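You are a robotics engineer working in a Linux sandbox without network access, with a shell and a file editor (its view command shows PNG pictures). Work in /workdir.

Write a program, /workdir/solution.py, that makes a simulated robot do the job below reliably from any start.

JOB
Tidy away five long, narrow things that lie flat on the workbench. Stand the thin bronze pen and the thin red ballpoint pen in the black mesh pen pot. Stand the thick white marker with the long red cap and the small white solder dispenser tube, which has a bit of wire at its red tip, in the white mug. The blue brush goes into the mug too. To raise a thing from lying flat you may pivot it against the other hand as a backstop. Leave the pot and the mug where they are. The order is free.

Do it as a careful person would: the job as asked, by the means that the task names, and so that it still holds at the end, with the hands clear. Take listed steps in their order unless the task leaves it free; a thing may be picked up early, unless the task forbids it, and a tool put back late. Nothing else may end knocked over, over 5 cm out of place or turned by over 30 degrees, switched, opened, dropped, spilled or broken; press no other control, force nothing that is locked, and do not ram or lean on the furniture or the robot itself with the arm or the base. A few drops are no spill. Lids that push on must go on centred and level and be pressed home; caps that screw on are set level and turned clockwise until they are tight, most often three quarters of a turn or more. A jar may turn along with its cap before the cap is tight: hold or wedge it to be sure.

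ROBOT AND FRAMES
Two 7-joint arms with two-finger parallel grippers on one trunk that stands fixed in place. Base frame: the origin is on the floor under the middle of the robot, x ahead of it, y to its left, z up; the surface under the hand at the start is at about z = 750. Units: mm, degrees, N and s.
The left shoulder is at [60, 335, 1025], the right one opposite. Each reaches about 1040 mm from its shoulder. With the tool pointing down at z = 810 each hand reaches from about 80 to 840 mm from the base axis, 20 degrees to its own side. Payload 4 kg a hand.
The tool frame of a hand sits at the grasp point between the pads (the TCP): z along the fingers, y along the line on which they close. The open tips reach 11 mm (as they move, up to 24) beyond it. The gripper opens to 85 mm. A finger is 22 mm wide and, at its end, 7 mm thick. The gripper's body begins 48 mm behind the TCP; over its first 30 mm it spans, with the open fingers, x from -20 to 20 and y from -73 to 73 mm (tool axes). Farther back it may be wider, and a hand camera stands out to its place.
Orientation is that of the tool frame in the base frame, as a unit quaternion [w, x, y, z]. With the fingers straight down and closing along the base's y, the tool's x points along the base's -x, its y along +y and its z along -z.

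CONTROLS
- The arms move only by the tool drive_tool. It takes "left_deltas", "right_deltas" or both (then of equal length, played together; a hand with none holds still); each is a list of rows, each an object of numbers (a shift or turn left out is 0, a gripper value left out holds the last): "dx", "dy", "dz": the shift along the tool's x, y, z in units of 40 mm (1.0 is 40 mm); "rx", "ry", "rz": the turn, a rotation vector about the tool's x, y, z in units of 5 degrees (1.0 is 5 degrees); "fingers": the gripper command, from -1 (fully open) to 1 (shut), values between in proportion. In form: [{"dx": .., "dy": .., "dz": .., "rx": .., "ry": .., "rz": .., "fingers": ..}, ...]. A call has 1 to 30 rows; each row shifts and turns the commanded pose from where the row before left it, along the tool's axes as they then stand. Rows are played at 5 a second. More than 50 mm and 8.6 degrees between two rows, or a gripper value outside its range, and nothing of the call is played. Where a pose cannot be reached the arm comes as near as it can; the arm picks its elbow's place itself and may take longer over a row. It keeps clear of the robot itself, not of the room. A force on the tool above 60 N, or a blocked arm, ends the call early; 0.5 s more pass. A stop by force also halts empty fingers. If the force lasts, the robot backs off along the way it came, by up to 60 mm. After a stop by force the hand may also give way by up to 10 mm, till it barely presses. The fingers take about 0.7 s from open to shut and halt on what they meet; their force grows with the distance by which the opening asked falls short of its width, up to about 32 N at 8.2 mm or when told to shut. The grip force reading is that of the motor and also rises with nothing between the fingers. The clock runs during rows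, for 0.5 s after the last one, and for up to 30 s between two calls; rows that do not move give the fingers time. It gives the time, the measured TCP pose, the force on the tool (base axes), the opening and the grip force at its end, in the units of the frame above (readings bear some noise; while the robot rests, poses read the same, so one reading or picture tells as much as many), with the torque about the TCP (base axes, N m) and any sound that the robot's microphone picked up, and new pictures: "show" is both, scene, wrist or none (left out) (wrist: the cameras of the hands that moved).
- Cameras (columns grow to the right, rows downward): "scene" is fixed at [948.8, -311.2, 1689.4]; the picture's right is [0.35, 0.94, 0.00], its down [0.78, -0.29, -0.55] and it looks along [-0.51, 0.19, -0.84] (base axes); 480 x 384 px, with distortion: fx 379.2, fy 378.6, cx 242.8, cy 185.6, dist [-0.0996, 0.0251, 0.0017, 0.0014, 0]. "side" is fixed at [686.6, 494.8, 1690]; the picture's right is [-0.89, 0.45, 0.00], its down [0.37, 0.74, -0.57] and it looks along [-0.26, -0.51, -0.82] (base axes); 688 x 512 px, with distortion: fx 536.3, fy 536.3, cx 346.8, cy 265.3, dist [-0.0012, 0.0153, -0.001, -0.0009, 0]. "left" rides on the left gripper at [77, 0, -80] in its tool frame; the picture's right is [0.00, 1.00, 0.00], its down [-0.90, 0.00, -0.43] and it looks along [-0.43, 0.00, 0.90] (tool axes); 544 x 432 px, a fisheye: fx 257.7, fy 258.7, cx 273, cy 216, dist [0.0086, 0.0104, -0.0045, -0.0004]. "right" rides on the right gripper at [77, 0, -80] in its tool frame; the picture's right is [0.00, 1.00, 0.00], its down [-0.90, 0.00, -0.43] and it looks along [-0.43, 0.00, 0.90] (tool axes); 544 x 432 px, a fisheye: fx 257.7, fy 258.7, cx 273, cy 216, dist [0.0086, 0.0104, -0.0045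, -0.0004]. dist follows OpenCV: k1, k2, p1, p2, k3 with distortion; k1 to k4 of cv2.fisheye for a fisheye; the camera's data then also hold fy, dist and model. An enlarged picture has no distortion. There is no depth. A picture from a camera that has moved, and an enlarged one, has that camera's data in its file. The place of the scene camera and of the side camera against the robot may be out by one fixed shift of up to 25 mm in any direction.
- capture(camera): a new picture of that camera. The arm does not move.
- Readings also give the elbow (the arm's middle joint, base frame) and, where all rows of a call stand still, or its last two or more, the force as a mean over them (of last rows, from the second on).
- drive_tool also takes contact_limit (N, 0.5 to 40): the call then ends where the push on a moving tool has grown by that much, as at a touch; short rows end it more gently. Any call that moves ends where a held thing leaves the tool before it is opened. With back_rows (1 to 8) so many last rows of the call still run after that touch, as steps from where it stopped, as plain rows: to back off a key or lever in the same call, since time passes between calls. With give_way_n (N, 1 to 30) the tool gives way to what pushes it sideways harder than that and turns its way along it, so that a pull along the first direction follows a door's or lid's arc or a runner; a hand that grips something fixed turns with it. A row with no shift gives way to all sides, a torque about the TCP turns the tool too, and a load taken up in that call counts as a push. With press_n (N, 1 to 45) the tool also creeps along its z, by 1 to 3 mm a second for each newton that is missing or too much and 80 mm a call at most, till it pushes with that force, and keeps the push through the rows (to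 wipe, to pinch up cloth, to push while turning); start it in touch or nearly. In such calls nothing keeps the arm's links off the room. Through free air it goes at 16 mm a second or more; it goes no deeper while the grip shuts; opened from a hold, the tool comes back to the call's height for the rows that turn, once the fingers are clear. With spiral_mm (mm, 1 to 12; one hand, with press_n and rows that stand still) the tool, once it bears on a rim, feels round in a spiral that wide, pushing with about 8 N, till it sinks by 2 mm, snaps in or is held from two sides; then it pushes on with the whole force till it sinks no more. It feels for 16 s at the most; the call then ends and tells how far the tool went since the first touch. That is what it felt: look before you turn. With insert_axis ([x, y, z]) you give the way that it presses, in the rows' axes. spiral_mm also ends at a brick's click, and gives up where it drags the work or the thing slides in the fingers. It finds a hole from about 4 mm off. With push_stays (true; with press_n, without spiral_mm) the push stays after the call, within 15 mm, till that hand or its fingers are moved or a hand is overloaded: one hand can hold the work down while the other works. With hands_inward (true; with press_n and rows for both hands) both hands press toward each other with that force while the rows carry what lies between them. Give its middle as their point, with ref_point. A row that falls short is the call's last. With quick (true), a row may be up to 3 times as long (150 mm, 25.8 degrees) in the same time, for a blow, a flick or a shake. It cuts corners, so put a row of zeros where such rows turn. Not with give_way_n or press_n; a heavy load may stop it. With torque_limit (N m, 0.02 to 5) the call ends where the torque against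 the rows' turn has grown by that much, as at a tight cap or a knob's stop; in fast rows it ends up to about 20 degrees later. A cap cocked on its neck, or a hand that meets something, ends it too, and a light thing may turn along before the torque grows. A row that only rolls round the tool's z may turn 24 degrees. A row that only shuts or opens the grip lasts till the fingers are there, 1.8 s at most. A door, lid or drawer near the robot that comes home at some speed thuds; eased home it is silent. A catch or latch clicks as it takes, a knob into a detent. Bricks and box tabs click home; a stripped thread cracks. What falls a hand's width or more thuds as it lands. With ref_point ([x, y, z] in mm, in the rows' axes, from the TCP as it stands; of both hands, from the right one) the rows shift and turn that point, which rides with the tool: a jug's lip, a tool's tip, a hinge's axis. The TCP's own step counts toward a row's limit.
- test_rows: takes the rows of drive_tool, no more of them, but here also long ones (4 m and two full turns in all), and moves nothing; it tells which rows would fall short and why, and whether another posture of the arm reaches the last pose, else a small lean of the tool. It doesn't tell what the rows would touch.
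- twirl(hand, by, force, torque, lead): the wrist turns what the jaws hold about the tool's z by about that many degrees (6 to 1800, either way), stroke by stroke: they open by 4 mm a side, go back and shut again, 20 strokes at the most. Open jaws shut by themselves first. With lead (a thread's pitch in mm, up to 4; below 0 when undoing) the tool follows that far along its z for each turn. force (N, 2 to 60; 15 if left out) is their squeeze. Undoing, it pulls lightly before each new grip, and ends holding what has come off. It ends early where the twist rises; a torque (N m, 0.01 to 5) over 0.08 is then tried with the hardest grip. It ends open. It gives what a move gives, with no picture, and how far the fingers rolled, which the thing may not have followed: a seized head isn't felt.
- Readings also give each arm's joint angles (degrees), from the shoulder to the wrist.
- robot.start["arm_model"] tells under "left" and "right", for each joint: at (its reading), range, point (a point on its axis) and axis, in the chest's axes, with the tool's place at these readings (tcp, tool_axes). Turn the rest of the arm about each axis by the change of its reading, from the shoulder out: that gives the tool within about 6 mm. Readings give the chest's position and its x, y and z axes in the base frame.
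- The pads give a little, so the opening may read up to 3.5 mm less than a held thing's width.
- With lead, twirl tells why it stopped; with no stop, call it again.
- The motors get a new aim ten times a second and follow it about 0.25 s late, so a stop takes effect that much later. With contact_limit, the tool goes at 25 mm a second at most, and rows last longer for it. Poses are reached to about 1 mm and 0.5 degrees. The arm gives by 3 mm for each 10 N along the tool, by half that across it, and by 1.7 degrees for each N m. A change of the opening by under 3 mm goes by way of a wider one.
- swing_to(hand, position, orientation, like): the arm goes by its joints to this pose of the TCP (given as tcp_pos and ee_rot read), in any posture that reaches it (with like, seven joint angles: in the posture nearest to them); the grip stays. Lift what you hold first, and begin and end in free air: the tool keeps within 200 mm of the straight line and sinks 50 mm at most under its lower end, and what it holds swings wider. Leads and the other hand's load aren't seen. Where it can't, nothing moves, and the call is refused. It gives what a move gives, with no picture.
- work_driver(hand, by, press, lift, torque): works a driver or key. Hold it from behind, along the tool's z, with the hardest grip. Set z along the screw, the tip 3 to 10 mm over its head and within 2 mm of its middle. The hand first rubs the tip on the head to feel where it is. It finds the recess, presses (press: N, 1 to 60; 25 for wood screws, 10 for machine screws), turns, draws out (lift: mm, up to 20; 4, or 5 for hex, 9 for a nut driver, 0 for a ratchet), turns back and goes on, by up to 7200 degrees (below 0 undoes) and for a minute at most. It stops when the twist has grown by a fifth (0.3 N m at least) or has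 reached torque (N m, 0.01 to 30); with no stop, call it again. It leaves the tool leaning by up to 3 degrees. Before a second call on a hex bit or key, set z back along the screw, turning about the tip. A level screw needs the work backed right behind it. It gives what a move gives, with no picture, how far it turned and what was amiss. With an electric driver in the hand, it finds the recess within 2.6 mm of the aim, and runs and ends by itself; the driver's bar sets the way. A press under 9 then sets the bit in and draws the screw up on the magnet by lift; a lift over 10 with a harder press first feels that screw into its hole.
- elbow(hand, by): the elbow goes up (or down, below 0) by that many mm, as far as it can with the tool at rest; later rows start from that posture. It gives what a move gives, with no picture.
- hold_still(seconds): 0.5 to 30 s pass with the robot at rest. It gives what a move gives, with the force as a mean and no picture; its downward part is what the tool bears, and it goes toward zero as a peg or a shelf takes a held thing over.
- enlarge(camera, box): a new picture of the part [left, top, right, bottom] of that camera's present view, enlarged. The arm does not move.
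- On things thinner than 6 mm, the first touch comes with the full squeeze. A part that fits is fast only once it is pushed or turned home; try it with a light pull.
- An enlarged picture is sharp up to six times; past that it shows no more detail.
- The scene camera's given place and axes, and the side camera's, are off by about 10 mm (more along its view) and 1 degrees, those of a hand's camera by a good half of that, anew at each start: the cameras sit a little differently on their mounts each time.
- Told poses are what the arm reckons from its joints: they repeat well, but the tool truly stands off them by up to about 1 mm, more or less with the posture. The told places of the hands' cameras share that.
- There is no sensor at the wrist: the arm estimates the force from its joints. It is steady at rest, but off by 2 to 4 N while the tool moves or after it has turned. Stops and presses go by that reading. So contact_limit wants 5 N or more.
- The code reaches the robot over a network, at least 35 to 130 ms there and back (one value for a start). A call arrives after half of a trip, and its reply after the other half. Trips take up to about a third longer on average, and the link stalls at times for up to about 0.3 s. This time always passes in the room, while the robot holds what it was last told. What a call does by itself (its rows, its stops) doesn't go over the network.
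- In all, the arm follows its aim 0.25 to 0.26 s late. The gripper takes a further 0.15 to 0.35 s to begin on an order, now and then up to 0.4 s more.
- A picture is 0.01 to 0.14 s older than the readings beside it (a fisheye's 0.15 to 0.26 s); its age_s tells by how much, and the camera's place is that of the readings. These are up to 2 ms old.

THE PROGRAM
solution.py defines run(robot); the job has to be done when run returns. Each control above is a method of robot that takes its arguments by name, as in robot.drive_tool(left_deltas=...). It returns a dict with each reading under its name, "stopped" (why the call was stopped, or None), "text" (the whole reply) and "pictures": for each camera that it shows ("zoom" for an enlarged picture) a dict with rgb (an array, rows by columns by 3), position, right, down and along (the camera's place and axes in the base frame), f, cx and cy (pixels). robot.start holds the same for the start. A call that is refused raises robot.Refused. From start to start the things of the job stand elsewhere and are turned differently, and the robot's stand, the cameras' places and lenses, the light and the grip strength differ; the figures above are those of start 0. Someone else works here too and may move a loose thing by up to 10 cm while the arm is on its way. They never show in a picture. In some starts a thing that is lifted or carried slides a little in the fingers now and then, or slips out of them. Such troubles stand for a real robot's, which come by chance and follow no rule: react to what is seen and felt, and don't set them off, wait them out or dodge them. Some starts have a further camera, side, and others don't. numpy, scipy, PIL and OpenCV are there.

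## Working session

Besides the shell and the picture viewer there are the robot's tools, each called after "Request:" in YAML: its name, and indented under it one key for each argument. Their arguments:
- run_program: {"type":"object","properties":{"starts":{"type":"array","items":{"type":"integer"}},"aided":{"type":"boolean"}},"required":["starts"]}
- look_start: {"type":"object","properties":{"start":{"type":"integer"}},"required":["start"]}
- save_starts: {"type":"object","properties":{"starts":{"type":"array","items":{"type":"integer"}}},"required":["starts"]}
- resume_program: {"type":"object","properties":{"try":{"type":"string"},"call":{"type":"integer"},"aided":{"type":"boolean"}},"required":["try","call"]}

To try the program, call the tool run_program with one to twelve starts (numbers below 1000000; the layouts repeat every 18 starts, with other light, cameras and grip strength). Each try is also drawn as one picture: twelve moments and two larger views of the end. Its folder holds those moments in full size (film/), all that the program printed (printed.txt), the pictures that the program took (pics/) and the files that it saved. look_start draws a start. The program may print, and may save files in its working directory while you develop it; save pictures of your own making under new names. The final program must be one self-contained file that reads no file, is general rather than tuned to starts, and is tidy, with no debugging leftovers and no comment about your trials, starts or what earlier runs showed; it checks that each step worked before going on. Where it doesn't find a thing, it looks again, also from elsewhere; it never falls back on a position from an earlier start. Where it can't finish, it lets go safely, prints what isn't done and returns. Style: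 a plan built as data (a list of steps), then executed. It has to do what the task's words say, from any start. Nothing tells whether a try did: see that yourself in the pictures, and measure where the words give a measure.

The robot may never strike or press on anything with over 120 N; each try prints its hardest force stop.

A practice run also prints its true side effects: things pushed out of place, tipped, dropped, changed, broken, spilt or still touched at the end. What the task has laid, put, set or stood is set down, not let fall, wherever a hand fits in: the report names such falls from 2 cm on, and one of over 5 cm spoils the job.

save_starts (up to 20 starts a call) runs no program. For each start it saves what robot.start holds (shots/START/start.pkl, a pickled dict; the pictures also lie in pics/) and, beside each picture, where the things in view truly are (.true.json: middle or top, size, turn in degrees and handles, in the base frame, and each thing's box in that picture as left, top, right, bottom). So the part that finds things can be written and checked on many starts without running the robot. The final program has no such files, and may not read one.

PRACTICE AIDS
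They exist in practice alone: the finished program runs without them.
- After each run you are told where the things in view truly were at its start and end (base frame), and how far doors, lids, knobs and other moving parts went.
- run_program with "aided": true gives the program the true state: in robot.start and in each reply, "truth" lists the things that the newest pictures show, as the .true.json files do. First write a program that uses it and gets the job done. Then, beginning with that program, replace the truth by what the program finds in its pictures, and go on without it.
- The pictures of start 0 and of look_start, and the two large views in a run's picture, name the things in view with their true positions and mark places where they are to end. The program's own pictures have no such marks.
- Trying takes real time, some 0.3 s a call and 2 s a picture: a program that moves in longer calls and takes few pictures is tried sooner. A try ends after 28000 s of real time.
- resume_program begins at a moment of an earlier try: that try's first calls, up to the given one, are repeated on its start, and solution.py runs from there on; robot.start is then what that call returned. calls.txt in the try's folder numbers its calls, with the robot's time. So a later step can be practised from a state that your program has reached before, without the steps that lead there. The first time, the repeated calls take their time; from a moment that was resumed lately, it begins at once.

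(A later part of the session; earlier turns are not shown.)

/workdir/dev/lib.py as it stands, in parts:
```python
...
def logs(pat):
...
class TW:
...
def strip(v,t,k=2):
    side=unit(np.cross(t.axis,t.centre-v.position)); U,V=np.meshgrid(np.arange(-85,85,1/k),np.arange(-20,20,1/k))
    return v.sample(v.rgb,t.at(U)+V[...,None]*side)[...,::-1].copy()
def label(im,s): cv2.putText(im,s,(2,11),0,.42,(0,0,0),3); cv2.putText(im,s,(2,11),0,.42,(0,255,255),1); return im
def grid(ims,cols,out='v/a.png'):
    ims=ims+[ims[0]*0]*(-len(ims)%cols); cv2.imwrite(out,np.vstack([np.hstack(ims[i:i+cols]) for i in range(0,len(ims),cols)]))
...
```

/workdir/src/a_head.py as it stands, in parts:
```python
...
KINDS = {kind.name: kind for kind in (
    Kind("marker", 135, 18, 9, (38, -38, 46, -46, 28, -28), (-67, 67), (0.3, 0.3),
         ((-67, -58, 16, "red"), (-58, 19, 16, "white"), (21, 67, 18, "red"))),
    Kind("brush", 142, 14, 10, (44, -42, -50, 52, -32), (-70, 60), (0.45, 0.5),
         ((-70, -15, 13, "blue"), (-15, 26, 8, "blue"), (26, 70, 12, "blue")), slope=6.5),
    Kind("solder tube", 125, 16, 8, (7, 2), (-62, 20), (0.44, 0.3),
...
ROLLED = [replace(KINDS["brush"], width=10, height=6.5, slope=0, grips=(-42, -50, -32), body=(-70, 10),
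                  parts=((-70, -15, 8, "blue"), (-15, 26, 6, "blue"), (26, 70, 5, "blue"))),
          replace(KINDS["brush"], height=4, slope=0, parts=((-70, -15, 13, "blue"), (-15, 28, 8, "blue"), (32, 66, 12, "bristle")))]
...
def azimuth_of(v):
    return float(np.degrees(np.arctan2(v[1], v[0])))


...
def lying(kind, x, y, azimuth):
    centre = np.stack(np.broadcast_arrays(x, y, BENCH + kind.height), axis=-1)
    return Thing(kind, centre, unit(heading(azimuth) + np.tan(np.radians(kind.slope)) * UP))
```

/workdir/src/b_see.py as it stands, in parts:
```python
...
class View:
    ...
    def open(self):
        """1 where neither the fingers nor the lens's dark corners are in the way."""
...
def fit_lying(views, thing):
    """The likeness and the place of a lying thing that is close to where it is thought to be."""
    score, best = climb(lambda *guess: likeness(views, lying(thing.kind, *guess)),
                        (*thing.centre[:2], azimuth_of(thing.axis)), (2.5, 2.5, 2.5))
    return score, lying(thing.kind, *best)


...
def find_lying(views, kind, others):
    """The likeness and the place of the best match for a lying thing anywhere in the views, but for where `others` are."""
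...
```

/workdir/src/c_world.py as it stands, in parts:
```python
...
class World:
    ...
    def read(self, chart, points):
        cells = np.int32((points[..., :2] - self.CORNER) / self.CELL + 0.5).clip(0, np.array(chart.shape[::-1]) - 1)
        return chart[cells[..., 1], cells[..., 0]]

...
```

```bash
cd /workdir; cat src/c_world.py src/d_plan.py
```

```text
# ---------------------------------------------------------------- what is known of the bench

class World:
    """The cups and the five things by their shapes; all else as the space that no view has shown to be empty."""
    CORNER, SIZE, CELL = np.array([150.0, -750.0]), (950, 1500), 3.0

    def __init__(self):
        self.cups = {}      # name -> its axis, [x, y, 0]
        self.handles = {}   # cup -> the azimuth of its handle
        self.things = {}    # name -> Thing, where it was last seen
        self.inside = {}    # name -> the cup it stands in
        self.sights = []    # views, each with the distance of its pixels from what is not bare
        self.edge = 0.0     # x of the bench's near edge
        self.bulk = self.wood = None    # maps: the distance into clutter, and into bare wood

    def place_cup(self, cup, centre):
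        """Move a cup, and with it what stands in it; return by how much."""
        shift, self.cups[cup] = centre - self.cups.get(cup, centre), centre
        for name in self.inside:
            if self.inside[name] == cup:
                self.things[name] = replace(self.things[name], centre=self.things[name].centre + shift)
        return shift

    def rings(self, without=None):
        """The cups and the things as upright rings: x, y, inner and outer radius, top."""
        rows = [(-1e4, 0, 0, 0, BENCH)]
        for name, centre in self.cups.items():
            cup = CUPS[name]
            rows.append((*centre[:2], cup.inner, cup.outer, BENCH + cup.rim))
            for reach in np.arange(cup.outer + 12, cup.handle, 8):
                rows.append((*(centre + reach * heading(self.handles[name]))[:2], -1e3, 12, BENCH + cup.rim - 6))
        for name, thing in self.things.items():
            if name != without:
                rows += [(x, y, -1e3, radius, z + radius) for (x, y, z), radius in zip(thing.spine, thing.kind.radii)]
        return np.array(rows)

    def chart(self, views):
        """Note what these views show to be empty: all between a camera and the bare bench, or the floor before it."""
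        grid = bench_grid(self.CORNER, self.SIZE, self.CELL)
        balls = np.array([(x, y, z, outer) for x, y, _, outer, top in self.rings()
                          for z in np.arange(top - outer / 2, BENCH, -outer - 5)]).reshape(-1, 4)
        centres, radii = balls[:, :3], balls[:, 3]
        masks = [view.bare(view.showing(centres, radii + 22)) for view in views]
        wooden = np.any([(view.sample(wood * view.open, grid) > 0.5) & (np.linalg.norm(grid - view.position, axis=2) < 600)
                         for view, (wood, _) in zip(views, masks)], axis=0).astype(np.uint8)
        self.edge = grid[0, np.argmax(wooden[abs(grid[:, 0, 1] - 200) < 200].mean(axis=0) > 0.4), 0]
        self.sights = []
        for view, (wood, mat) in zip(views, masks):
            floor = view.on_bench(np.dstack(np.indices(wood.shape)[::-1]) + 0.01)
            empty = wood | mat | view.showing(centres, 1.1 * radii + 6) | ((floor[..., 0] < self.edge + 10) & (floor[..., 1] > -440))
            self.sights.append((view, cv2.distanceTransform(empty | (view.open == 0), cv2.DIST_L2, 3) * view.open))
        for thing in self.things.values():
            cv2.line(wooden, *map(tuple, np.int32((thing.spine[[0, -1], :2] - self.CORNER) / self.CELL)), 1, 10)
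        clear = np.uint8(self.clearance(grid) > 1)
        self.bulk, self.wood = [self.CELL * cv2.distanceTransform(mask, cv2.DIST_L2, 3) for mask in (1 - clear, wooden & clear)]

    def read(self, chart, points):
        cells = np.int32((points[..., :2] - self.CORNER) / self.CELL + 0.5).clip(0, np.array(chart.shape[::-1]) - 1)
        return chart[cells[..., 1], cells[..., 0]]

    def clearance(self, points):
        """How much empty space has been seen around each point."""
        return np.max([view.sample(apart, points) * np.linalg.norm(points - view.position, axis=-1) / view.focal[0]
                       for view, apart in self.sights], axis=0)

    def clutter_risk(self, points):
        """From 0 to 1, the risk that one of the points meets something else. Wide things are taken to be tall."""
        points = points[points[:, 0] > self.edge]
        heights = np.maximum(0, points[:, 2] - BENCH) / (38 + 3 * self.read(self.bulk, points))
        points, weights = points[heights < 3], 1 / (1 + heights[heights < 3] ** 3)
        return float((weights * ramp(self.clearance(points), 7, 1)).max()) if len(points) else 0.0

    def spill_risk(self, points, cup):
        """From 0 to 1, the harm if a thing fell at each point: off the bench, into a cup other than `cup`, or on clutter."""
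        risks = [ramp(points[..., 0] - self.edge, 70, 10), 0.4 * (self.read(self.bulk, points) > 0)]
        risks += [ramp(np.linalg.norm(level(points - centre), axis=-1), 95, 55) for name, centre in self.cups.items() if name != cup]
        return np.max(risks, axis=0)

    def free_places(self, thing):
        """Ways to lay the thing on bare wood, the handiest first."""
        x, y, azimuth = np.array(list(product(self.edge + np.arange(85, 440, 25), range(-450, 480, 25), (90, -90, 135, -135, 45, -45)))).T
        spots = lying(thing.kind, x, y, azimuth)
        lines = spots.centre[:, None] + np.linspace(-80, 80, 9)[:, None] * spots.axis[:, None]
        rooms = np.minimum(self.read(self.wood, lines).min(axis=1), 60)
        costs = np.linalg.norm(spots.centre - thing.centre, axis=1) - 4 * rooms + 50 * (abs(azimuth) != 90)
        rings = self.rings(without=thing.name)
        good = [i for i in np.flatnonzero(rooms > 28) if gap(lines[i], rings) > 35]
        return [lying(thing.kind, *spot) for spot in distinct_best(np.c_[x, y, azimuth][good], -costs[good], (45, 45, 20), 80)]


# ---------------------------------------------------------------- planning

@dataclass(frozen=True)
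class Hold:
    """A thing in a hand. `thing` is in the tool frame and held at `place`; `top` is 1 if its head is to go on top."""
    hand: str
    thing: Thing
    place: float
    top: int

    @property
    def foot(self):
        return self.thing.at(-self.top * self.thing.kind.length / 2)

    @property
    def upright_tilt(self):
        down = -self.top * self.thing.axis
        return np.degrees(np.arctan2(down[2], down[0])) - 90

    def seen_from(self, pose):
        return Thing(self.thing.kind, pose.to_base(self.thing.centre), pose.axes @ self.thing.axis)


@dataclass(frozen=True)
class Pick:
    hold: Hold
    pose: Pose
    cost: float
    offset: float   # of the open fingers, to one side of the thing
    posture: np.ndarray = None  # the joints at the hover pose

    @property
    def hover(self):
        return self.pose.shifted(HOVER)


def held_in(pose, thing):
    """The thing in the tool frame, once the fingers have centred it."""
    return Thing(thing.kind, pose.to_tool(thing.centre) * [1, 0, 1], unit(thing.axis @ pose.axes * [1, 0, 1]))


def withdrawal(pose):
    """The way of the opened fingers off a thing that they have stood in a cup."""
    back = pose.shifted(-35 * pose.axes[:, 2] + 25 * UP)
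    return [back, back.shifted(90 * UP)]


def in_and_out(pose):
    return [pose.shifted(APPROACH), pose, *withdrawal(pose)]


def turned_to(start, pose):
    """The pose, with its azimuth counted on from that of `start` either way round; the shorter turn first."""
    spin = wrap(pose.azimuth - start.azimuth)
    return [replace(pose, azimuth=start.azimuth + turn) for turn in (spin, spin - np.copysign(360, spin)) if abs(turn) < 250]


class Planner:
    """Chooses grips and paths that the arms can follow and that keep clear of what is known."""

    def __init__(self, arms, world):
        self.arms, self.world = arms, world
        self.failed = []    # the poses of picks that came to nothing

    def ways_up(self, hand, pose, q, margin=4.0):
        """Clear ways for an empty hand from a pose to the cruising height: the pose up there, and its joints."""
        arm, rings = self.arms[hand], self.world.rings()
        inward = unit(level(arm.shoulder - pose.p))
        if pose.p[2] > CRUISE - 25:
            yield pose, q
        for pull, share, rise in product((0, 70), (1, 0.5, 0), (0, 60)):
            high = Pose(pose.at_height(max(pose.p[2], CRUISE + rise)).p + pull * inward, pose.azimuth, share * pose.tilt)
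            path = path_through([pose, high])
            reached = arm.follow(q, path, margin)
            if reached is not None and (share == 1 and not pull or all(gap(step.to_base(hand_points(40)), rings) > 5 for step in path)):
                yield high, reached

    def swing_is_clear(self, hand, first, last):
        """Whether the hand stays high and ahead of the trunk on the way between two postures."""
        for u in np.linspace(0, 1, 14)[1:-1]:
            p, axes, joints, _ = self.arms[hand].forward(first + (last - first) * u)
            points = p + hand_points(85)[::5] @ axes.T
            if points[:, 2].min() < BENCH + 175 or points[:, 0].min() < 110 or joints[3, 2] < BENCH + 300:
                return False
        return True

    def transfer(self, hand, start, q, pose, postures):
        """For an empty hand: the pose to rise to, the postures to swing through and the pose to come down from.
        To and from the far sides it goes by way of a posture that is drawn in, short of the tall gear."""
        rises = list(islice(self.ways_up(hand, start, q), 4)) or list(self.ways_up(hand, start, q, margin=-20))
        far_side = bool(max(abs(start.p[1]), abs(pose.p[1])) > 550)
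        for drawn_in, goal in product((far_side, not far_side), postures):
            for (high, last), (up, first) in product(self.ways_up(hand, pose, goal), rises):
                stops = [np.array([0, 5, 0, 85, 0, 90, (first[6] + last[6]) / 2])] * drawn_in + [last]
                if all(self.swing_is_clear(hand, a, b) for a, b in zip([first] + stops, stops)):
                    return up, stops, high
        raise Trouble(f"there is no clear way for the {hand} hand")

    def pick_at(self, thing, hand, place, top, tilt, offset=0.0):
        """The grip with the pads' lower corner just over the bench, beside that place on the thing."""
        corner = level(thing.at(place)) + (BENCH + 0.8) * UP
        pose = Pose(corner, azimuth_of(-top * thing.axis), tilt).placed(np.array([-11.0, offset, TIP]), corner)
        points = pose.to_base(hand_points(thing.kind.open_width))
        clear = gap(points, self.world.rings(without=thing.name))
        cost = np.inf if clear < 2 else 2 * max(0, 14 - clear) + 8 * max(0, 5 - clear) + 100 * self.world.clutter_risk(points)
        return Pick(Hold(hand, held_in(pose, thing), place, top), pose, cost + 2 * abs(offset), offset)

    def picks(self, thing, choices):
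        """Grips that are clear and in reach, the best first, from (place, top, tilt, offset, cost) choices."""
        found = []
        for *choice, cost in choices:
            pick = self.pick_at(thing, None, *choice)
            cost += 10 * sum(np.linalg.norm(pose.p - pick.pose.p) < 6 for pose in self.failed)
            for hand, side in SIDE.items():
                across = max(0, -side * thing.centre[1])
                if np.isfinite(pick.cost) and across < 260:
                    found.append(replace(pick, hold=replace(pick.hold, hand=hand), cost=pick.cost + cost + across / 15))
        return sorted(found, key=lambda pick: pick.cost)

    def postured(self, pick):
        """The pick in each posture from which the arm gets down to the thing, and up to the cruising height."""
        hand, arm = pick.hold.hand, self.arms[pick.hold.hand]
        return [replace(pick, posture=q) for q in arm.postures(pick.hover)[:4]
                if arm.follow(q, path_through([pick.hover, pick.pose])) is not None and next(self.ways_up(hand, pick.hover, q), None)]

    def can_carry(self, hold, q, poses, after, margin=4.0):
        """Whether the arm can carry its thing clear of the cups and the other things, and then go on through `after`."""
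        path, kind, rings = path_through(poses), hold.thing.kind, self.world.rings(without=hold.thing.name)

        def spare(pose):
            spine, points = hold.seen_from(pose).spine, pose.to_base(hand_points(kind.release_width))
            return min(gap(points, rings), gap(spine, rings) - kind.width / 2, spine[:, 2].min() - BENCH - 22)

        least = min(4, spare(poses[0]) - 0.5)
        return (self.arms[hold.hand].follow(q, path + path_through([poses[-1], *after]), margin) is not None
                and all(spare(pose) > least for pose in path))

    def meets_clutter(self, hold, poses):
        points = np.vstack([hold.thing.spine, hand_points(hold.thing.kind.open_width)[::6]])
        return self.world.clutter_risk(np.vstack([pose.to_base(points) for pose in path_through(poses)])) > 0.2

    def safest(self, hold, q, poses, after, cup=None):
        """Of a way to carry a thing and the detours to its end, the one over the ground where a fall does least harm."""
        def harm(poses):
            spines = np.array([hold.seen_from(pose).spine for pose in path_through(poses)])
            return (0.02 + self.world.spill_risk(spines, cup).mean(axis=1)).sum()

        start, end, ways = poses[0], poses[-1], [poses]
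        across, high = heading(azimuth_of(end.p - start.p) + 90), max(pose.p[2] for pose in poses)
        for share, side, first in product((0.45, 0.75), range(-180, 181, 45), ([start], [start, start.at_height(high)])):
            ways.append([*first, between(start, end, share).at_height(high).shifted(side * across), end])
        return next(way for way in sorted(ways, key=harm)
                    if way is poses or (not self.meets_clutter(hold, way) and self.can_carry(hold, q, way, after)))

    def set_downs(self, hold, cup, blocked=(), keep=None):
        """For each side of the cup the best pose that stands the held thing in a free lane; the best first.
        `blocked` are points where its foot has met something, `keep` an azimuth to prefer."""
        kind, centre = hold.thing.kind, self.world.cups[cup]
        rings, points = self.world.rings(without=hold.thing.name), hand_points(hold.thing.kind.release_width)
        hindrances = np.vstack([rings] + [(x, y, -1e3, 3, z) for x, y, z in blocked])
        floor = centre + (BENCH + CUPS[cup].floor + 1) * UP
        spots = floor + np.array([r * heading(a) for r in (0, 6, 12, 17, 22) for a in range(0, 360, 20 if r > 6 else 60 if r else 360)])
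        outward, found = azimuth_of(centre - self.arms[hold.hand].shoulder), []
        for azimuth in range(-180, 180, 15):
            best = (np.inf, None)
            for lean, height in kind.stances:
                pose = Pose(floor, azimuth, hold.upright_tilt + lean).placed(hold.foot, height * UP)
                spines = spots[:, None] + hold.seen_from(pose).spine
                lanes = (gaps(spines.reshape(-1, 3), hindrances).reshape(len(spots), -1) - kind.radii).min(axis=1)
                for i in np.argsort(-lanes)[:12]:
                    cost = 3 * max(0, 9 - lanes[i]) + 1.5 * height + lean / 4
                    if cost >= best[0]:
                        break
                    clear = gap(pose.to_base(points) + spots[i], rings)
                    cost += 2 * max(0, 10 - clear)
                    if clear > 2 and cost < best[0]:
                        best = (cost, pose.shifted(spots[i]))
            if best[1]:
                awkward = abs(abs(wrap(azimuth - outward)) - 100) / 15 if keep is None else abs(wrap(azimuth - keep)) ** 0.5
                found.append((best[0] + awkward, best[1]))
        return [pose for _, pose in sorted(found, key=itemgetter(0))]

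    def carry(self, hold, start, q, downs, margin):
        """A way from `start` to over the first of the set-down poses that has one, and that pose; or None.
        At the way's end the hand's camera has the cup in view."""
        shoulder = self.arms[hold.hand].shoulder
        for end in (end for down in downs for end in turned_to(start, down)):
            over = replace(end.shifted(APPROACH), tilt=max(end.tilt, -38))
            risen = start.at_height(max(over.p[2], start.p[2]))
            midway = between(risen, over, 0.5)
            away = level(midway.p - shoulder)
            handy = midway.shifted(unit(away) * np.clip(np.linalg.norm(away), 470, 540) - away)
            near = np.linalg.norm(over.p - start.p) < 60
            for stops in [[]] * int(near) + [[handy], [midway], [risen, handy], [risen, midway]]:
                if self.can_carry(hold, q, [start, *stops, over], in_and_out(end), margin):
                    return [start, *stops, over], end
        return None

    def standing(self, thing, cup, limit=np.inf, tries=10):
        """The best pick that costs less than `limit` and from which the thing can be stood in the cup; or None."""
        kind = thing.kind
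        picks = self.picks(thing, [(place, 1 if place > np.mean(kind.body) else -1, tilt, 0, 3 * rank + cost)
                                   for rank, place in enumerate(kind.grips) for tilt, cost in ((52, 0), (44, 3), (36, 22))])
        for ways in islice(filter(None, (self.postured(pick) for pick in picks if pick.cost < limit)), tries):
            downs = self.set_downs(ways[0].hold, cup)
            for pick in ways:
                if self.carry(pick.hold, pick.hover, pick.posture, downs, margin=9):
                    return pick
        return None

    def laying(self, pick, spot):
        """A way from a pick to over the pose that lays its thing at `spot`, and that pose; or None."""
        hold = pick.hold
        lay = self.pick_at(spot, hold.hand, hold.place, hold.top, pick.pose.tilt)
        for end, height in product(turned_to(pick.pose, lay.pose) if lay.cost < 25 else [], (45, 105, 170)):
            poses, after = [pick.pose.shifted(height * UP), end.shifted(height * UP)], [end, end.shifted(HOVER)]
            q = self.arms[hold.hand].follow(pick.posture, path_through([pick.hover, poses[0]]))
            if q is not None and self.can_carry(hold, q, poses, after) and not self.meets_clutter(hold, poses):
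                return self.safest(hold, q, poses, after), end
        return None

    def relaying(self, thing, cup, limit=np.inf):
        """A pick, a way and a pose that lay the thing where it is easy to stand up; or None."""
        first, last = thing.kind.body
        picks = self.picks(thing, [(centre + 8 * top, top, tilt, offset, abs(centre - (first + last) / 2) / 4 + tilt / 4)
                                   for centre in np.linspace(first + 2, last - 2, 9) for top in (1, -1)
                                   for tilt in (0, 14, 28, 44) for offset in (0, -7, 7)])
        picks = list(islice((way for pick in picks if pick.cost < limit for way in self.postured(pick)), 8))
        for ease, spot in product((12, 35), self.world.free_places(thing) if picks else []):
            for pick in (pick for pick in picks if pick.cost < picks[0].cost + 12):
                way = SIDE[pick.hold.hand] * spot.centre[1] > -260 and self.laying(pick, spot)
                if way:
                    if self.standing(spot, cup, limit=ease, tries=2):
                        return pick, *way
                    break
        return None
```

```bash
cd /workdir; cat src/e_hands.py src/f_job.py
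```

```text
# ---------------------------------------------------------------- moving the hands

class Hands:
    """Drives the arms, and keeps the last readings and the commanded poses."""

    def __init__(self, robot):
        self.robot, self.state = robot, robot.start
        self.arms = {hand: Arm(robot.start, hand) for hand in SIDE}
        self.aim = {hand: self.measured(hand) for hand in SIDE}

    def call(self, control, **arguments):
        try:
            return getattr(self.robot, control)(**arguments)
        except self.robot.Refused as refusal:
            raise Trouble(f"{control} was refused: {refusal}") from None

    def measured(self, hand):
        turn = Rotation.from_quat(np.roll(self.state[f"{hand}_ee_rot"], -1))
        return np.array(self.state[f"{hand}_tcp_pos"]), turn.as_matrix()

    def pose(self, hand, near=0.0):
        """The commanded pose, with its azimuth within half a turn of `near`."""
        p, axes = self.aim[hand]
        azimuth = near + wrap(azimuth_of(axes[:, 1]) + 90 - near)
        return Pose(p, azimuth, np.degrees(np.arctan2(axes[:, 2] @ heading(azimuth), -axes[2, 2])))

    def joints(self, hand):
        return np.array(self.state[f"{hand}_joint angles"])

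    def opening(self, hand):
        return self.state[f"{hand}_opening"]

    def drive(self, hand, poses, step=36.0, turn=7.5, **options):
        """Go through the poses on straight legs; return why the arm stopped short, if it did."""
        path = path_through([self.pose(hand, near=poses[0].azimuth), *poses], step, turn)
        for first in range(0, len(path), 30):
            (p, axes), rows = self.aim[hand], []
            for pose in path[first:first + 30]:
                shift = (pose.p - p) @ axes / 40
                spin = Rotation.from_matrix(axes.T @ pose.axes).as_rotvec(degrees=True) / 5
                rows.append(dict(zip(("dx", "dy", "dz", "rx", "ry", "rz"), map(float, [*shift, *spin]))))
                p, axes = pose.p, pose.axes
            self.state = self.call("drive_tool", **{f"{hand}_deltas": rows}, **options)
            reached = self.measured(hand)
            short = np.linalg.norm(reached[0] - p) > 6 or np.abs(reached[1] - axes).max() > 0.06
            stopped = self.state["stopped"] or ("the arm fell short" if short else None)
            self.aim[hand] = reached if stopped else (p, axes)
            if stopped:
                return stopped
        return None

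    def go(self, hand, *poses, **options):
        stopped = self.drive(hand, poses, **options)
        if stopped:
            raise Trouble(f"the {hand} hand did not get there: {stopped}")

    def feel_down(self, hand, pose, near):
        """Go slowly to a pose below; return whether the hand came that near to it. The force is only an
        estimate, so an early touch has to be felt twice at the same place."""
        before = np.inf
        while True:
            self.drive(hand, [pose], step=5, contact_limit=6)
            left = np.linalg.norm(self.pose(hand).p - pose.p)
            if left < near or left > before - 6:
                return left < near
            before = left

    def fingers(self, hand, opening):
        self.state = self.call("drive_tool", **{f"{hand}_deltas": [{"fingers": float(np.clip(1 - opening / 42.5, -1, 1))}]})

    def swing(self, hand, q):
        """Go to a posture by the joints, on a straight line in joint space."""
        arm, first = self.arms[hand], self.joints(hand)
        count = int(np.ceil(np.abs(q - first).max() / 70 + 1e-6))
        for u in np.arange(1, count + 1) / count:
            stop = first + (q - first) * u
            p, axes = arm.forward(stop)[:2]
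            self.state = self.call("swing_to", hand=hand, position=p.tolist(), like=stop.tolist(),
                                   orientation=np.roll(Rotation.from_matrix(axes).as_quat(), 1).tolist())
            self.aim[hand] = (p, axes)
            if self.state["stopped"] or np.abs(self.joints(hand) - stop).max() > 25:
                self.aim[hand] = self.measured(hand)
                raise Trouble(f"the {hand} arm did not swing as planned: {self.state['stopped']}")

    def picture(self, hand, box=None):
        """A picture of a hand's camera or of a part of its view, placed by the arm's own readings."""
        if box is None:
            self.state = self.call("hold_still", seconds=0.5)
            picture = self.call("capture", camera=hand)["pictures"][hand]
        else:
            picture = self.call("enlarge", camera=hand, box=box)["pictures"]["zoom"]
        p, axes = self.measured(hand)
        return {**picture, "position": p + axes @ CAMERA, "tcp": p, "tool": axes, "opening": self.opening(hand)}


# ---------------------------------------------------------------- the job

class Job:
    """The steps of the plan, and what they need."""

    def __init__(self, robot):
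        self.hands, self.world = Hands(robot), World()
        self.planner = Planner(self.hands.arms, self.world)
        self.mounts = {}    # hand -> the correction of its camera's place
        self.hand = "right"  # the one at work; the other is parked
        self.hold = None    # what it holds
        self.trail = []     # the poses that it has come through since it gripped that
        self.unseen = set()  # things that were let go in a cup but not seen there
        self.in_doubt = True  # whether the bench has to be looked over before going on

    # ---- getting about

    def travel(self, hand, pose, posture=None):
        """Take an empty hand to a pose by way of the cruising height."""
        hands = self.hands
        postures = hands.arms[hand].postures(pose, near=hands.joints(hand)) if posture is None else [posture]
        up, stops, high = self.planner.transfer(hand, hands.pose(hand), hands.joints(hand), pose, postures)
        if np.linalg.norm(up.p - hands.pose(hand).p) > 1:
            hands.go(hand, up)
        for stop in stops:
            hands.swing(hand, stop)
        if high is not pose:
            hands.go(hand, pose)

    def park(self, hand):
        pose = Pose(np.array([280.0, 600 * SIDE[hand], 1100]), -30 * SIDE[hand], 0)
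        if np.linalg.norm(self.hands.pose(hand).p - pose.p) > 20:
            self.travel(hand, pose)

    def work_with(self, hand):
        self.park("left" if hand == "right" else "right")
        self.hand = hand

    # ---- looking

    def look(self, box=None):
        return View(self.hands.picture(self.hand, box), self.mounts.get(self.hand, np.zeros(6)))

    def tour(self, viewpoints):
        """Views over the bench from both hands. A hand's first views also calibrate its camera."""
        views = []
        for hand in sorted(SIDE, key=lambda hand: hand != self.hand):
            self.work_with(hand)
            taken = []
            for x, y, azimuth, tilt in viewpoints[hand]:
                self.travel(hand, Pose(np.array([x, y, CRUISE + 20]), azimuth, tilt))
                if self.hands.opening(hand) < 80:
                    self.hands.fingers(hand, 85)
                taken.append(self.look())
            if hand not in self.mounts:
                self.mounts[hand] = calibrate(taken)
            views += [View(view.picture, self.mounts[hand]) for view in taken]
        return views

    def spot(self, views, name):
        """Note where the views show a cup, or a thing lying on the bench; return whether they do."""
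        world = self.world
        if name in CUPS:
            score, centre = find_cup(views, name)
            if score < CUPS[name].evident:
                return False
            world.place_cup(name, centre)
            world.handles[name] = find_handle(views, name, centre)
        else:
            others = [thing for other, thing in world.things.items() if other != name]
            fits = (find_lying(views, kind, others) for kind in (*KINDS.values(), *ROLLED) if kind.name == name)
            thing = next((thing for score, thing in fits if score > KINDS[name].evident[0] + 0.06 * (name in world.inside)), None)
            if thing is None:
                return False
            world.things[name] = thing
            world.inside.pop(name, None)
            self.unseen.discard(name)
        return True

    def survey(self):
        """Find the cups and all that isn't known to be in them, looking again from elsewhere for what is missing."""
        world, views = self.world, []
        missing = list(CUPS) + [name for name in KINDS if name not in world.inside or name in self.unseen]
        world.things = {name: world.things[name] for name in world.inside}
        for viewpoints in TOURS:
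            views += self.tour(viewpoints)
            missing = [name for name in missing if not self.spot(views, name)]
            if not missing:
                break
        world.chart(views)
        self.in_doubt = False

    def inspect(self, cup, views=(), lost=None):
        """Look into a cup from three sides, and note how its things stand; a `lost` thing may have fallen in."""
        world, hand, views = self.world, self.hand, list(views)
        arm, centre = self.hands.arms[hand], world.cups[cup]
        for side in (0, 120, 240):
            eye = centre + 45 * heading(side) + (BENCH + 320) * UP
            poses = [Pose(eye, azimuth, tilt).placed(CAMERA, eye)
                     for azimuth, tilt in product((self.hands.pose(hand).azimuth, azimuth_of(eye - arm.shoulder)), (3, 18, 32))]
            for pose in islice(filter(arm.postures, poses), 1):
                self.travel(hand, pose)
                whole = self.look()
                corner = np.clip(whole.project(centre + (BENCH + 75) * UP) - 85, 0, np.array(whole.rgb.shape[1::-1]) - 170)
                views += [whole, self.look(box=[int(value) for value in (*corner, *(corner + 170))])]
        score, centre = fit_cup(views, cup, centre)
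        if score > CUPS[cup].evident:
            world.place_cup(cup, centre)
        for name in [name for name in KINDS if world.inside.get(name) == cup or name == lost]:
            tops = (1, -1) if name == lost else (np.sign(world.things[name].axis[2]),)
            score, thing = max((fit_standing(views, name, cup, world.cups[cup], top) for top in tops), key=itemgetter(0))
            if score > CUPS[cup].filled * (1.4 if name == lost else 1):
                world.things[name], world.inside[name] = thing, cup
                views = [view.without(thing) for view in views]
                self.unseen.discard(name)
            elif name != lost:
                self.unseen.add(name)

    def confirm(self, pick, views):
        """The pick, set right by close views of its thing; it has to be there in the last of them."""
        hold, known = pick.hold, self.world.things[pick.hold.thing.name]
        seen = fit_lying(views, fit_lying(views, known)[1])[1]
        if likeness(views[-1:], seen) < known.kind.evident[1] or np.linalg.norm(seen.spine - known.spine, axis=1).max() > 16:
            raise Trouble(f"the {known.name} is not where it was")
        self.world.things[known.name] = seen
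        better = self.planner.pick_at(seen, hold.hand, hold.place, hold.top, pick.pose.tilt, pick.offset)
        return replace(better, pose=turned_to(pick.pose, better.pose)[0])

    # ---- handling

    def check_grip(self):
        thing = self.hold.thing
        if not 4 < self.hands.opening(self.hand) < thing.kind.width + 7:
            raise Trouble(f"the {thing.name} is not in the fingers")

    def take(self, pick):
        """Grip a lying thing."""
        hands, hand, name = self.hands, pick.hold.hand, pick.hold.thing.name
        self.work_with(hand)
        hands.fingers(hand, pick.hold.thing.kind.open_width)
        self.travel(hand, pick.hover, pick.posture)
        above = self.look()
        pick = self.confirm(pick, [above])
        hands.go(hand, pick.hover, pick.pose.shifted(28 * UP), step=12, contact_limit=10)
        pick = self.confirm(pick, [above, self.look()])
        hands.go(hand, pick.pose.shifted(24 * UP))
        if not hands.feel_down(hand, pick.pose, 4.5):
            raise Trouble(f"the fingers met something beside the {name}")
        hands.fingers(hand, 0)
        self.trail = [hands.pose(hand, near=pick.pose.azimuth)]
        self.hold = replace(pick.hold, thing=held_in(self.trail[0], self.world.things[name]))
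        self.check_grip()

    def bring(self, route):
        for pose in route:
            for leg in path_through([self.trail[-1], pose], 700, 130):
                self.hands.go(self.hand, leg)
                self.trail.append(leg)
                self.check_grip()

    def lay_down(self, pose):
        """Lower the held thing onto the bench, and let go."""
        laid = self.hold.seen_from(pose)
        self.hands.feel_down(self.hand, pose, 4.5)
        self.hands.fingers(self.hand, laid.kind.open_width)
        self.world.things[laid.name], self.hold = lying(laid.kind, *laid.centre[:2], azimuth_of(laid.axis)), None
        self.hands.go(self.hand, pose.shifted(HOVER))

    def lower_into(self, cup):
        """Turn the thing that has just been gripped upright and lower it to the cup's floor, in a free lane."""
        hands, planner, hand = self.hands, self.planner, self.hand
        gripped, blocked, end = self.hold.thing, [], None
        pattern = edges_along(self.look(), gripped)
        self.bring([self.trail[0].shifted(HOVER)])
        for _ in range(7):
            downs = planner.set_downs(self.hold, cup, blocked, keep=end and end.azimuth)
            start, q = self.trail[-1], hands.joints(hand)
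            way = planner.carry(self.hold, start, q, downs, margin=4) or planner.carry(self.hold, start, q, downs, margin=1)
            if not way:
                break
            poses, end = way
            self.bring(planner.safest(self.hold, q, poses, in_and_out(end), cup)[1:])
            view, planned = self.look(), self.hold
            score, held = fit_held(view, pattern, gripped, planned.place)
            if score < 0.4:
                raise Trouble(f"the {gripped.name} has slipped too far")
            self.hold = replace(planned, thing=held)
            score, centre = fit_cup([view], cup, self.world.cups[cup])
            if score < CUPS[cup].evident:
                raise Trouble(f"the {cup} is not where it was")
            shift = self.world.place_cup(cup, centre)
            if np.linalg.norm(self.hold.foot - planned.foot) > 4 or np.linalg.norm(shift) > 6:
                continue
            end = end.shifted(shift)
            self.bring([end.shifted(APPROACH)])
            down = hands.feel_down(hand, end, BENCH + CUPS[cup].floor + 15 - end.to_base(self.hold.foot)[2])
            self.check_grip()
            if down:
                return
            blocked.append(hands.pose(hand).to_base(self.hold.foot))
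            hands.go(hand, self.trail[-1], step=15)
        raise Trouble(f"there is no way into the {cup} for the {gripped.name}")

    def let_go_in(self, cup):
        hands, hand, name = self.hands, self.hand, self.hold.thing.name
        pose = hands.pose(hand)
        hands.fingers(hand, self.hold.thing.kind.release_width)
        self.world.things[name], self.world.inside[name], self.hold = self.hold.seen_from(pose), cup, None
        self.unseen.add(name)
        hands.go(hand, *withdrawal(pose), step=15)

    def free_hand(self):
        """After trouble: take what is still held back the way it came, open the fingers and rise off the bench."""
        hands, hand = self.hands, self.hand
        if self.hold and hands.opening(hand) > 1.5:
            for pose in self.trail[:0:-1]:
                hands.drive(hand, [pose])
            self.lay_down(self.trail[0])
        if self.hold:
            hands.fingers(hand, self.hold.thing.kind.open_width)
            self.hold = None
        if hands.pose(hand).p[2] < BENCH + 120:
            hands.drive(hand, [hands.pose(hand).at_height(BENCH + 130)], step=15)

    def recover(self):
        if self.in_doubt:
            self.free_hand()
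            self.survey()

    # ---- the steps

    def stand(self, name, cup):
        """Stand a thing in a cup, first laying it elsewhere if it is hard to get at."""
        world, planner = self.world, self.planner
        for _ in range(9):
            self.recover()
            if name not in world.things and cup in world.cups:
                self.inspect(cup, lost=name)
            if name in world.inside:
                return
            if name not in world.things or cup not in world.cups:
                raise Trouble(f"the {name if cup in world.cups else cup} was not found")
            pick = planner.standing(world.things[name], cup)
            aside = None if pick and pick.cost < 30 else planner.relaying(world.things[name], cup, pick.cost - 10 if pick else np.inf)
            if not pick and not aside:
                raise Trouble(f"there is no way to get at the {name}")
            try:
                if aside:
                    pick, route, end = aside
                    self.take(pick)
                    self.bring(route)
                    self.lay_down(end)
                else:
                    self.take(pick)
                    self.lower_into(cup)
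                    self.let_go_in(cup)
                    self.inspect(cup, [self.look()])
                    self.in_doubt = name in self.unseen
            except Trouble as trouble:
                print(f"Trying again: {trouble}")
                planner.failed.append(pick.pose)
                self.in_doubt = True

    def check(self):
        """Look into both cups once more; whatever isn't seen there is looked for on the bench."""
        self.recover()
        for cup in self.world.cups:
            self.inspect(cup)
        if self.unseen or len(self.world.inside) < len(KINDS):
            self.survey()

    def report(self):
        for name in KINDS:
            if name not in self.world.inside:
                print(f"Not done: the {name} is not put away.")
            elif name in self.unseen:
                print(f"Not sure: the {name} was let go in the {self.world.inside[name]}, but could not be seen there.")
            else:
                print(f"Done: the {name} stands in the {self.world.inside[name]}.")


def run(robot):
    job = Job(robot)
    for step, *arguments in PLAN:
        try:
            getattr(job, step)(*arguments)
        except Trouble as trouble:
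            print(f"The step {(step, *arguments)} broke off: {trouble}")
    job.report()
```

```bash
cd /workdir; cat dev/lib.py dev/wrap.py dev/drop.py dev/t32.py dev/t22.py dev/brief.sh dev/sub.py; ls runs
```

```text
import pickle,sys,glob,time,os,json
for f in ('src/a_head.py','src/b_arm.py','src/b_see.py','src/c_world.py','src/d_plan.py','src/e_hands.py','src/f_job.py','dev/truthworld.py'): exec(compile(open(f).read(),f,'exec'))
np.set_printoptions(suppress=True,precision=1,linewidth=190)
def logs(pat):
    for f in sorted(glob.glob(pat+'/log.pkl'),key=lambda f:(f[:8],int(f.split('start')[1].split('/')[0].split('_')[0]))):
        L=pickle.load(open(f,'rb'))
        if 'aim' in L[0]:
            M=pickle.load(open(f.replace('log.pkl','mount.pkl'),'rb')); L=[e for e in L if e['cam'] in SIDE]
            for e in L:
                st=e['state']; cam=e['cam']; p,R=np.array(st[cam+'_tcp_pos']),Rotation.from_quat(np.roll(st[cam+'_ee_rot'],-1)).as_matrix()
                e['pic'].update(position=p+R@CAMERA,tcp=p,tool=R,opening=st[cam+'_opening']); e['tag']={'survey':'tour'}.get(e['tag'],e['tag'])
        else:
            M={e['cam']:e['mount'] for e in L if e['mount'] is not None}
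        for e in L: e['view']=View(e['pic'],M.get(e['cam'],np.zeros(6)))
        yield f[5:-8],L
class TW:
    def __init__(s,T): s.cups={};s.things={};s.inside={}; from_truth(s,T)
def err(t,u): d=t.centre-u.centre; return np.array([d@u.axis,d@np.cross(UP,u.axis),wrap(azimuth_of(t.axis)-azimuth_of(u.axis))]).round(1)
def strip(v,t,k=2):
    side=unit(np.cross(t.axis,t.centre-v.position)); U,V=np.meshgrid(np.arange(-85,85,1/k),np.arange(-20,20,1/k))
    return v.sample(v.rgb,t.at(U)+V[...,None]*side)[...,::-1].copy()
def label(im,s): cv2.putText(im,s,(2,11),0,.42,(0,0,0),3); cv2.putText(im,s,(2,11),0,.42,(0,255,255),1); return im
def grid(ims,cols,out='v/a.png'):
    ims=ims+[ims[0]*0]*(-len(ims)%cols); cv2.imwrite(out,np.vstack([np.hstack(ims[i:i+cols]) for i in range(0,len(ims),cols)]))
def world_of(L,n=6):
    S=[e for e in L if e['tag']=='tour'][:n]; T=sum((e['truth'] for e in S),[]); w=World(); from_truth(w,T); w.handles={'mug':[t['yaw'] for t in T if t['name']=='mug'][0]}
    w.chart([e['view'] for e in S]); return w
ST=pickle.load(open('shots/0/start.pkl','rb'))
def world_at(L,i):
    """the job's own world at log entry i"""
    e=L[i]; w=World(); T=[j for j in range(i) if L[j]['tag']=='tour']; last=[T[-1]]
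    while last[0]-1 in T: last.insert(0,last[0]-1)
    nxt=L[last[-1]+1]
    w.cups=dict(nxt['cups']); w.things={k:Thing(KINDS[k],*v) for k,v in nxt['things'].items()}; w.inside=dict(nxt['inside'])
    V=[L[j]['view'] for j in last]; w.handles={c:find_handle(V,c,w.cups[c]) for c in w.cups}; w.chart(V)
    w.cups=dict(e['cups']); w.things={k:Thing(KINDS[k],*v) for k,v in e['things'].items()}; w.inside=dict(e['inside'])
    return w
def pose_of(e):
    p,A=e['pic']['tcp'],e['pic']['tool']; az=azimuth_of(A[:,1])+90
    return Pose(p,wrap(az),np.degrees(np.arctan2(A[:,2]@heading(az),-A[2,2])))
def hold_of(e): c,a,pl,top=e['hold']; return Hold(e['cam'],Thing(KINDS[e['name']],c,a),pl,top)
def arms_of(name):
    st=pickle.load(open('shots/%d/start.pkl'%(int(name.split('start')[1].split('_')[0])%18),'rb')); return {h:Arm(st,h) for h in SIDE}
# ======== dev wrapper: logs only, never feeds truth to the job
import pickle,time,sys,traceback
NAMES={"solder tube":"solder wire dispenser","marker":"marker pen","brush":"antistatic brush","red pen":"pen","bronze pen":"bronze pen","mug":"mug","pot":"pen pot"}
LOG=[]; TR={}; JOB=[]
np.set_printoptions(suppress=True,precision=1,linewidth=200)
def T(): return f"[{JOB[0].hands.state['t']:.0f}]"
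_call=Hands.call
def call(s,control,**k):
    r=_call(s,control,**k); TR['n']=TR.get('n',0)+1
    if r.get('pictures'): TR['truth']=[t for t in r.get('truth',[]) if t['name'] in NAMES.values()]
    if r.get('stopped'):
        h=JOB[0].hand; st=str(r['stopped']); rows=len(k.get(h+'_deltas',[]))
        if not (f'row {rows} ' in st and 'as much as was asked' in st): print('   STOP',T(),'call',TR['n'],'rows',rows,st.replace('the force on the tool changed by as much as was asked; the commanded pose now lies on','touch').replace('stopped in ','')[:70],'F',JOB[0].hands.state[h+'_wrist_force'],r[h+'_wrist_force'])
    if 'sound' in r.get('text','').lower() or 'thud' in r.get('text',''): print('   SOUND',T(),[l for l in r['text'].split('\n') if 'ound' in l or 'thud' in l])
    return r
Hands.call=call
def tr(n):
    for t in TR.get('truth',[]):
        if t['name']==NAMES[n]: return t
def terr(n,c):
    t=tr(n)
    if not t: return ''
    u=np.array(t['centre'])
    if n=='mug': u=u-19*heading(t['yaw'])
    return (c-u)[:2 if n in CUPS else 3]
_look=Job.look
def look(s,box=None):
    v=_look(s,box); f=sys._getframe(1); tag=f.f_code.co_name.replace('take','confirm')
    LOG.append(dict(tag=tag,cam=s.hand,pic=v.picture,truth=TR.get('truth',[]),mount=s.mounts.get(s.hand),inside=dict(s.world.inside),call=TR['n'],
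        things={k:(t.centre,t.axis) for k,t in s.world.things.items()},cups=dict(s.world.cups),joints=s.hands.joints(s.hand),name=TR.get('name'),
        hold=s.hold and (s.hold.thing.centre,s.hold.thing.axis,s.hold.place,s.hold.top)))
    return v
Job.look=look
def wrapf(name,show):
    f=globals()[name]
    def g(*a,**k):
        r=f(*a,**k); who=sys._getframe(1).f_code.co_name
        if who in('spot','inspect','lower_into') or name in('fit_standing','find_lying'): show(who,r,*a)
        return r
    globals()[name]=g
wrapf('find_lying',lambda w,r,v,k,o:r[1] and print(f'   find {k.name} {r[0]:.2f} h{k.height}',r[1].centre[:2],round(azimuth_of(r[1].axis)),terr(k.name,r[1].centre)))
wrapf('find_cup',lambda w,r,v,n:print(f'   find {n} {r[0]:.2f}',r[1][:2],terr(n,r[1])))
_cf=Job.confirm
def cf(s,p,V):
    k=s.world.things[p.hold.thing.name]; t=fit_lying(V,fit_lying(V,k)[1])[1]
    print(f'   confirm {likeness(V[-1:],t):.2f} by {np.linalg.norm(k.spine-t.spine,axis=1).max():.1f}',terr(t.name,t.centre)); return _cf(s,p,V)
Job.confirm=cf
wrapf('fit_cup',lambda w,r,v,n,c:print(f'   {w} {n} {r[0]:.2f}',(r[1]-c)[:2],terr(n,r[1])))
wrapf('fit_standing',lambda w,r,v,n,*a:print(f'      in {n} {r[0]:.2f} lean {np.degrees(np.arccos(abs(r[1].axis[2]))):.0f}',terr(n,r[1].centre)))
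wrapf('fit_held',lambda w,r,v,p,g,pl:print(f'   held {r[0]:.2f} slide {(r[1].at(pl)-g.at(pl))@g.axis:.0f} turn {np.degrees(np.arcsin(r[1].axis@np.cross([0,1,0],g.axis))):.1f} open {v.picture["opening"]}',terr(g.name,v.from_tool(r[1].centre))))
_take=Job.take
def take(s,p):
    TR['name']=p.hold.thing.name; print(T(),'call',TR['n'],'TAKE',p.hold.thing.name,p.hold.hand,'place',round(p.hold.place),'off',p.offset,'top',p.hold.top,'tilt',p.pose.tilt,'az',round(p.pose.azimuth),'cost',round(p.cost)); _take(s,p); print('   grip',s.hands.opening(s.hand),'z',s.trail[0].p[2].round(1))
Job.take=take
_fd=Hands.feel_down
def fd(s,h,pose,force):
    j=JOB[0]
    if sys._getframe(1).f_code.co_name=='lower_into':
        n=j.hold.thing.name; cup=[c for st,*c in PLAN if c and c[0]==n][0][1]; R=j.world.rings(without=n); sp=j.hold.seen_from(pose).spine
        print('   down az',round(pose.azimuth),'lean',round(pose.tilt-j.hold.upright_tilt),'foot',(pose.to_base(j.hold.foot)-j.world.cups[cup]).round(),'lane',(gaps(sp,R)-j.hold.thing.kind.radii).min().round(1),'hand',round(gap(pose.to_base(hand_points(j.hold.thing.kind.release_width)),R),1))
    r=_fd(s,h,pose,force)
    left=np.linalg.norm(s.pose(h).p-pose.p)
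    if left>3.5: print('   left',round(left,1),r)
    return r
Hands.feel_down=fd
_ld=Job.lay_down
def ld(s,pose): print(T(),'LAY',pose.p,round(pose.azimuth)); _ld(s,pose)
Job.lay_down=ld
_init=Job.__init__
def init(s,r): _init(s,r); JOB.append(s)
Job.__init__=init
_run=run
def run(robot):
    try: _run(robot); print('END',T(),'calls',TR['n'],'cpu',round(time.process_time()))
    except Exception: print(traceback.format_exc())
    finally:
        pickle.dump(LOG,open('log.pkl','wb')); print(' '*3000)
# practice only: lose every thing once at a random point of a carry, to exercise the recovery
_bring=Job.bring; DROPPED=set()
def bring(s,route):
    n=s.hold.thing.name; rng=TR.setdefault('rng',np.random.default_rng(int(abs(s.hands.robot.start['left_tcp_pos'][0])*10)))
    path=path_through([s.trail[-1],*route],10,3)
    if n not in DROPPED and len(path)>22:
        DROPPED.add(n); k=int(rng.uniform(.1,1)*len(path)); s.hands.go(s.hand,*path[:k:3],path[k-1]); print(T(),'TESTDROP',n,s.hold.seen_from(path[k-1]).centre,round(path[k-1].tilt))
        s.hands.fingers(s.hand,40); s.hands.fingers(s.hand,0); s.check_grip()
    _bring(s,route)
Job.bring=bring
exec(open('dev/lib.py').read())
for pat,lo,hi in (('runs/012_start2',290,349),('runs/012_start6',250,307),('runs/012_start8',0,45),('runs/012_start12',330,400),('runs/011_start16',0,45),('runs/011_start11',0,23),('runs/011_start19',0,23)):
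    name,L=next(logs(pat)); E=[e for e in L if e['tag']=='tour' and lo<=e['call']<=hi][:6]; del L
    T=TW(sum((e['truth'] for e in E),[])).things; V=[e['view'] for e in E]; out=[]
    for k in (KINDS['brush'],*ROLLED):
        s,t=find_lying(V,k,[]); s2,t2=find_lying(V,k,list(T.values())); out.append(f"{s:.2f} {t.centre[:2].round()} {azimuth_of(t.axis):.0f} / {s2:.2f} {t2.centre[:2].round()} |")
    print(name[4:],T['brush'].centre[:2] if 'brush' in T else '',*out,flush=True)
exec(open('dev/lib.py').read())
for name,L in logs(sys.argv[1]):
  seen=set()
  for i,e in enumerate(L):
    if e['tag']=='confirm' and e['name'] not in seen and e['name'] in sys.argv[2:]:
        seen.add(e['name']); n=e['name']; cup=[c for st,*c in PLAN if c and c[0]==n][0][1]
        w=world_at(L,i); P=Planner(arms_of(name),w); t0=time.time()
        p=P.standing(w.things[n],cup); t1=time.time(); print(name,n,p and (p.hold.hand,p.hold.place,p.pose.tilt,round(p.cost)),round(t1-t0,1))
        if not p or p.cost>=30:
            r=P.relaying(w.things[n],cup,p.cost-10 if p else np.inf); t2=time.time()
            if r:
                s=r[0].hold.seen_from(r[2]); s=lying(n,*s.centre[:2],azimuth_of(s.axis)); p=P.standing(s,cup)
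                print('   relay',r[0].hold.hand,r[0].pose.tilt,round(r[0].cost),'to',s.centre,round(azimuth_of(s.axis)),'h',round(r[1][0].p[2]),round(t2-t1,1),'then',(p.hold.hand,p.hold.place,p.pose.tilt,round(p.cost)))
#!/bin/bash
for d in "$@"; do echo "== $d"; grep -v '^ *$' $d/printed.txt | grep -v -e '^   confirm 0.[4-9]. by [0-4]\.' -e '^   grip' -e '^      in .* 0.[3-9]' -e '^   inspect' -e '^Done' -e '^   find .* 0.[5-9]' -e '^   lower_into .* 0.[5-9]' -e '^   held 0.[6-9]. slide -\?[0-2] turn -\?[0-3]\.' | grep -v -e "^   confirm 0.[3-9]. by [0-4]\." -e "LAY" -e "^   down .* lane [1-3][0-9]" -e SOUND | cut -c1-140; done
def sub(f,a,b):
    f='/workdir/'+(f if '/' in f else 'src/'+f); s=open(f).read(); assert s.count(a)==1,(f,a,s.count(a)); open(f,'w').write(s.replace(a,b))
def between(f,a,b,new):
    f='/workdir/'+(f if '/' in f else 'src/'+f); s=open(f).read(); assert s.count(a)==1,(f,a,s.count(a)); i=s.index(a); j=s.index(b,i+1) if b else len(s); open(f,'w').write(s[:i]+new+s[j:])
002_start0
003_start6
004_start0
005_start0
005_start4
006_start0
006_start18
007_start0
008_start1
008_start2
008_start3
008_start5
008_start7
008_start9
009_start10
009_start12
009_start15
009_start4
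009_start6
009_start8
010_start4
011_start11
011_start13
011_start14
011_start16
011_start17
011_start19
012_start12
012_start2
012_start6
012_start8
```

```bash
cd /workdir; export OMP_NUM_THREADS=1; cat > dev/t33.py <<'E'
exec(open('dev/lib.py').read())
ims=[]
for pat,lo,hi in (('runs/012_start2',290,349),('runs/012_start6',250,307),('runs/012_start8',0,45),('runs/011_start11',0,23)):
    name,L=next(logs(pat)); E=[e for e in L if e['tag']=='tour' and lo<=e['call']<=hi][:6]; del L
    V=[e['view'] for e in E]
    T=TW(sum((e['truth'] for e in E),[])).things
    print(name,[t for e in E for t in e['truth'] if 'brush' in t['name']][:1])
    s,t=max((find_lying(V,k,[]) for k in (KINDS['brush'],ROLLED[0])),key=itemgetter(0))
    if pat.endswith('start6'): s,t=find_lying(V,ROLLED[0],[])
    V=sorted(V,key=lambda v:np.linalg.norm(v.position-t.centre))[:3]
    for v in V: ims.append(label(strip(v,t,2.5),f"{name[4:]} d{np.linalg.norm(v.position-t.centre):.0f} "+" ".join(f"{fit_lying([v],lying(k,*t.centre[:2],azimuth_of(t.axis)))[0]:.2f}" for k in (KINDS['brush'],*ROLLED))))
grid(ims,3)
E
timeout 500 python dev/t33.py
```

```text
012_start2 [{'name': 'antistatic brush', 'centre': [498.0, 74.0, 756.0], 'size': [142.0, 15.0, 20.0], 'yaw': 80.0, 'tilt': 84, 'foot_top_z': [747.0, 765.0]}]
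012_start6 [{'name': 'antistatic brush', 'centre': [407.0, -45.0, 757.0], 'size': [142.0, 15.0, 20.0], 'yaw': -155.0, 'tilt': 84, 'foot_top_z': [747.0, 767.0]}]
012_start8 [{'name': 'antistatic brush', 'centre': [536.0, 460.0, 756.0], 'size': [142.0, 15.0, 20.0], 'yaw': 20.0, 'tilt': 7, 'foot_top_z': [738.0, 773.0]}]
011_start11 [{'name': 'antistatic brush', 'centre': [531.0, 322.0, 756.0], 'size': [142.0, 15.0, 20.0], 'yaw': 2.0, 'tilt': 7, 'foot_top_z': [738.0, 773.0]}]
```

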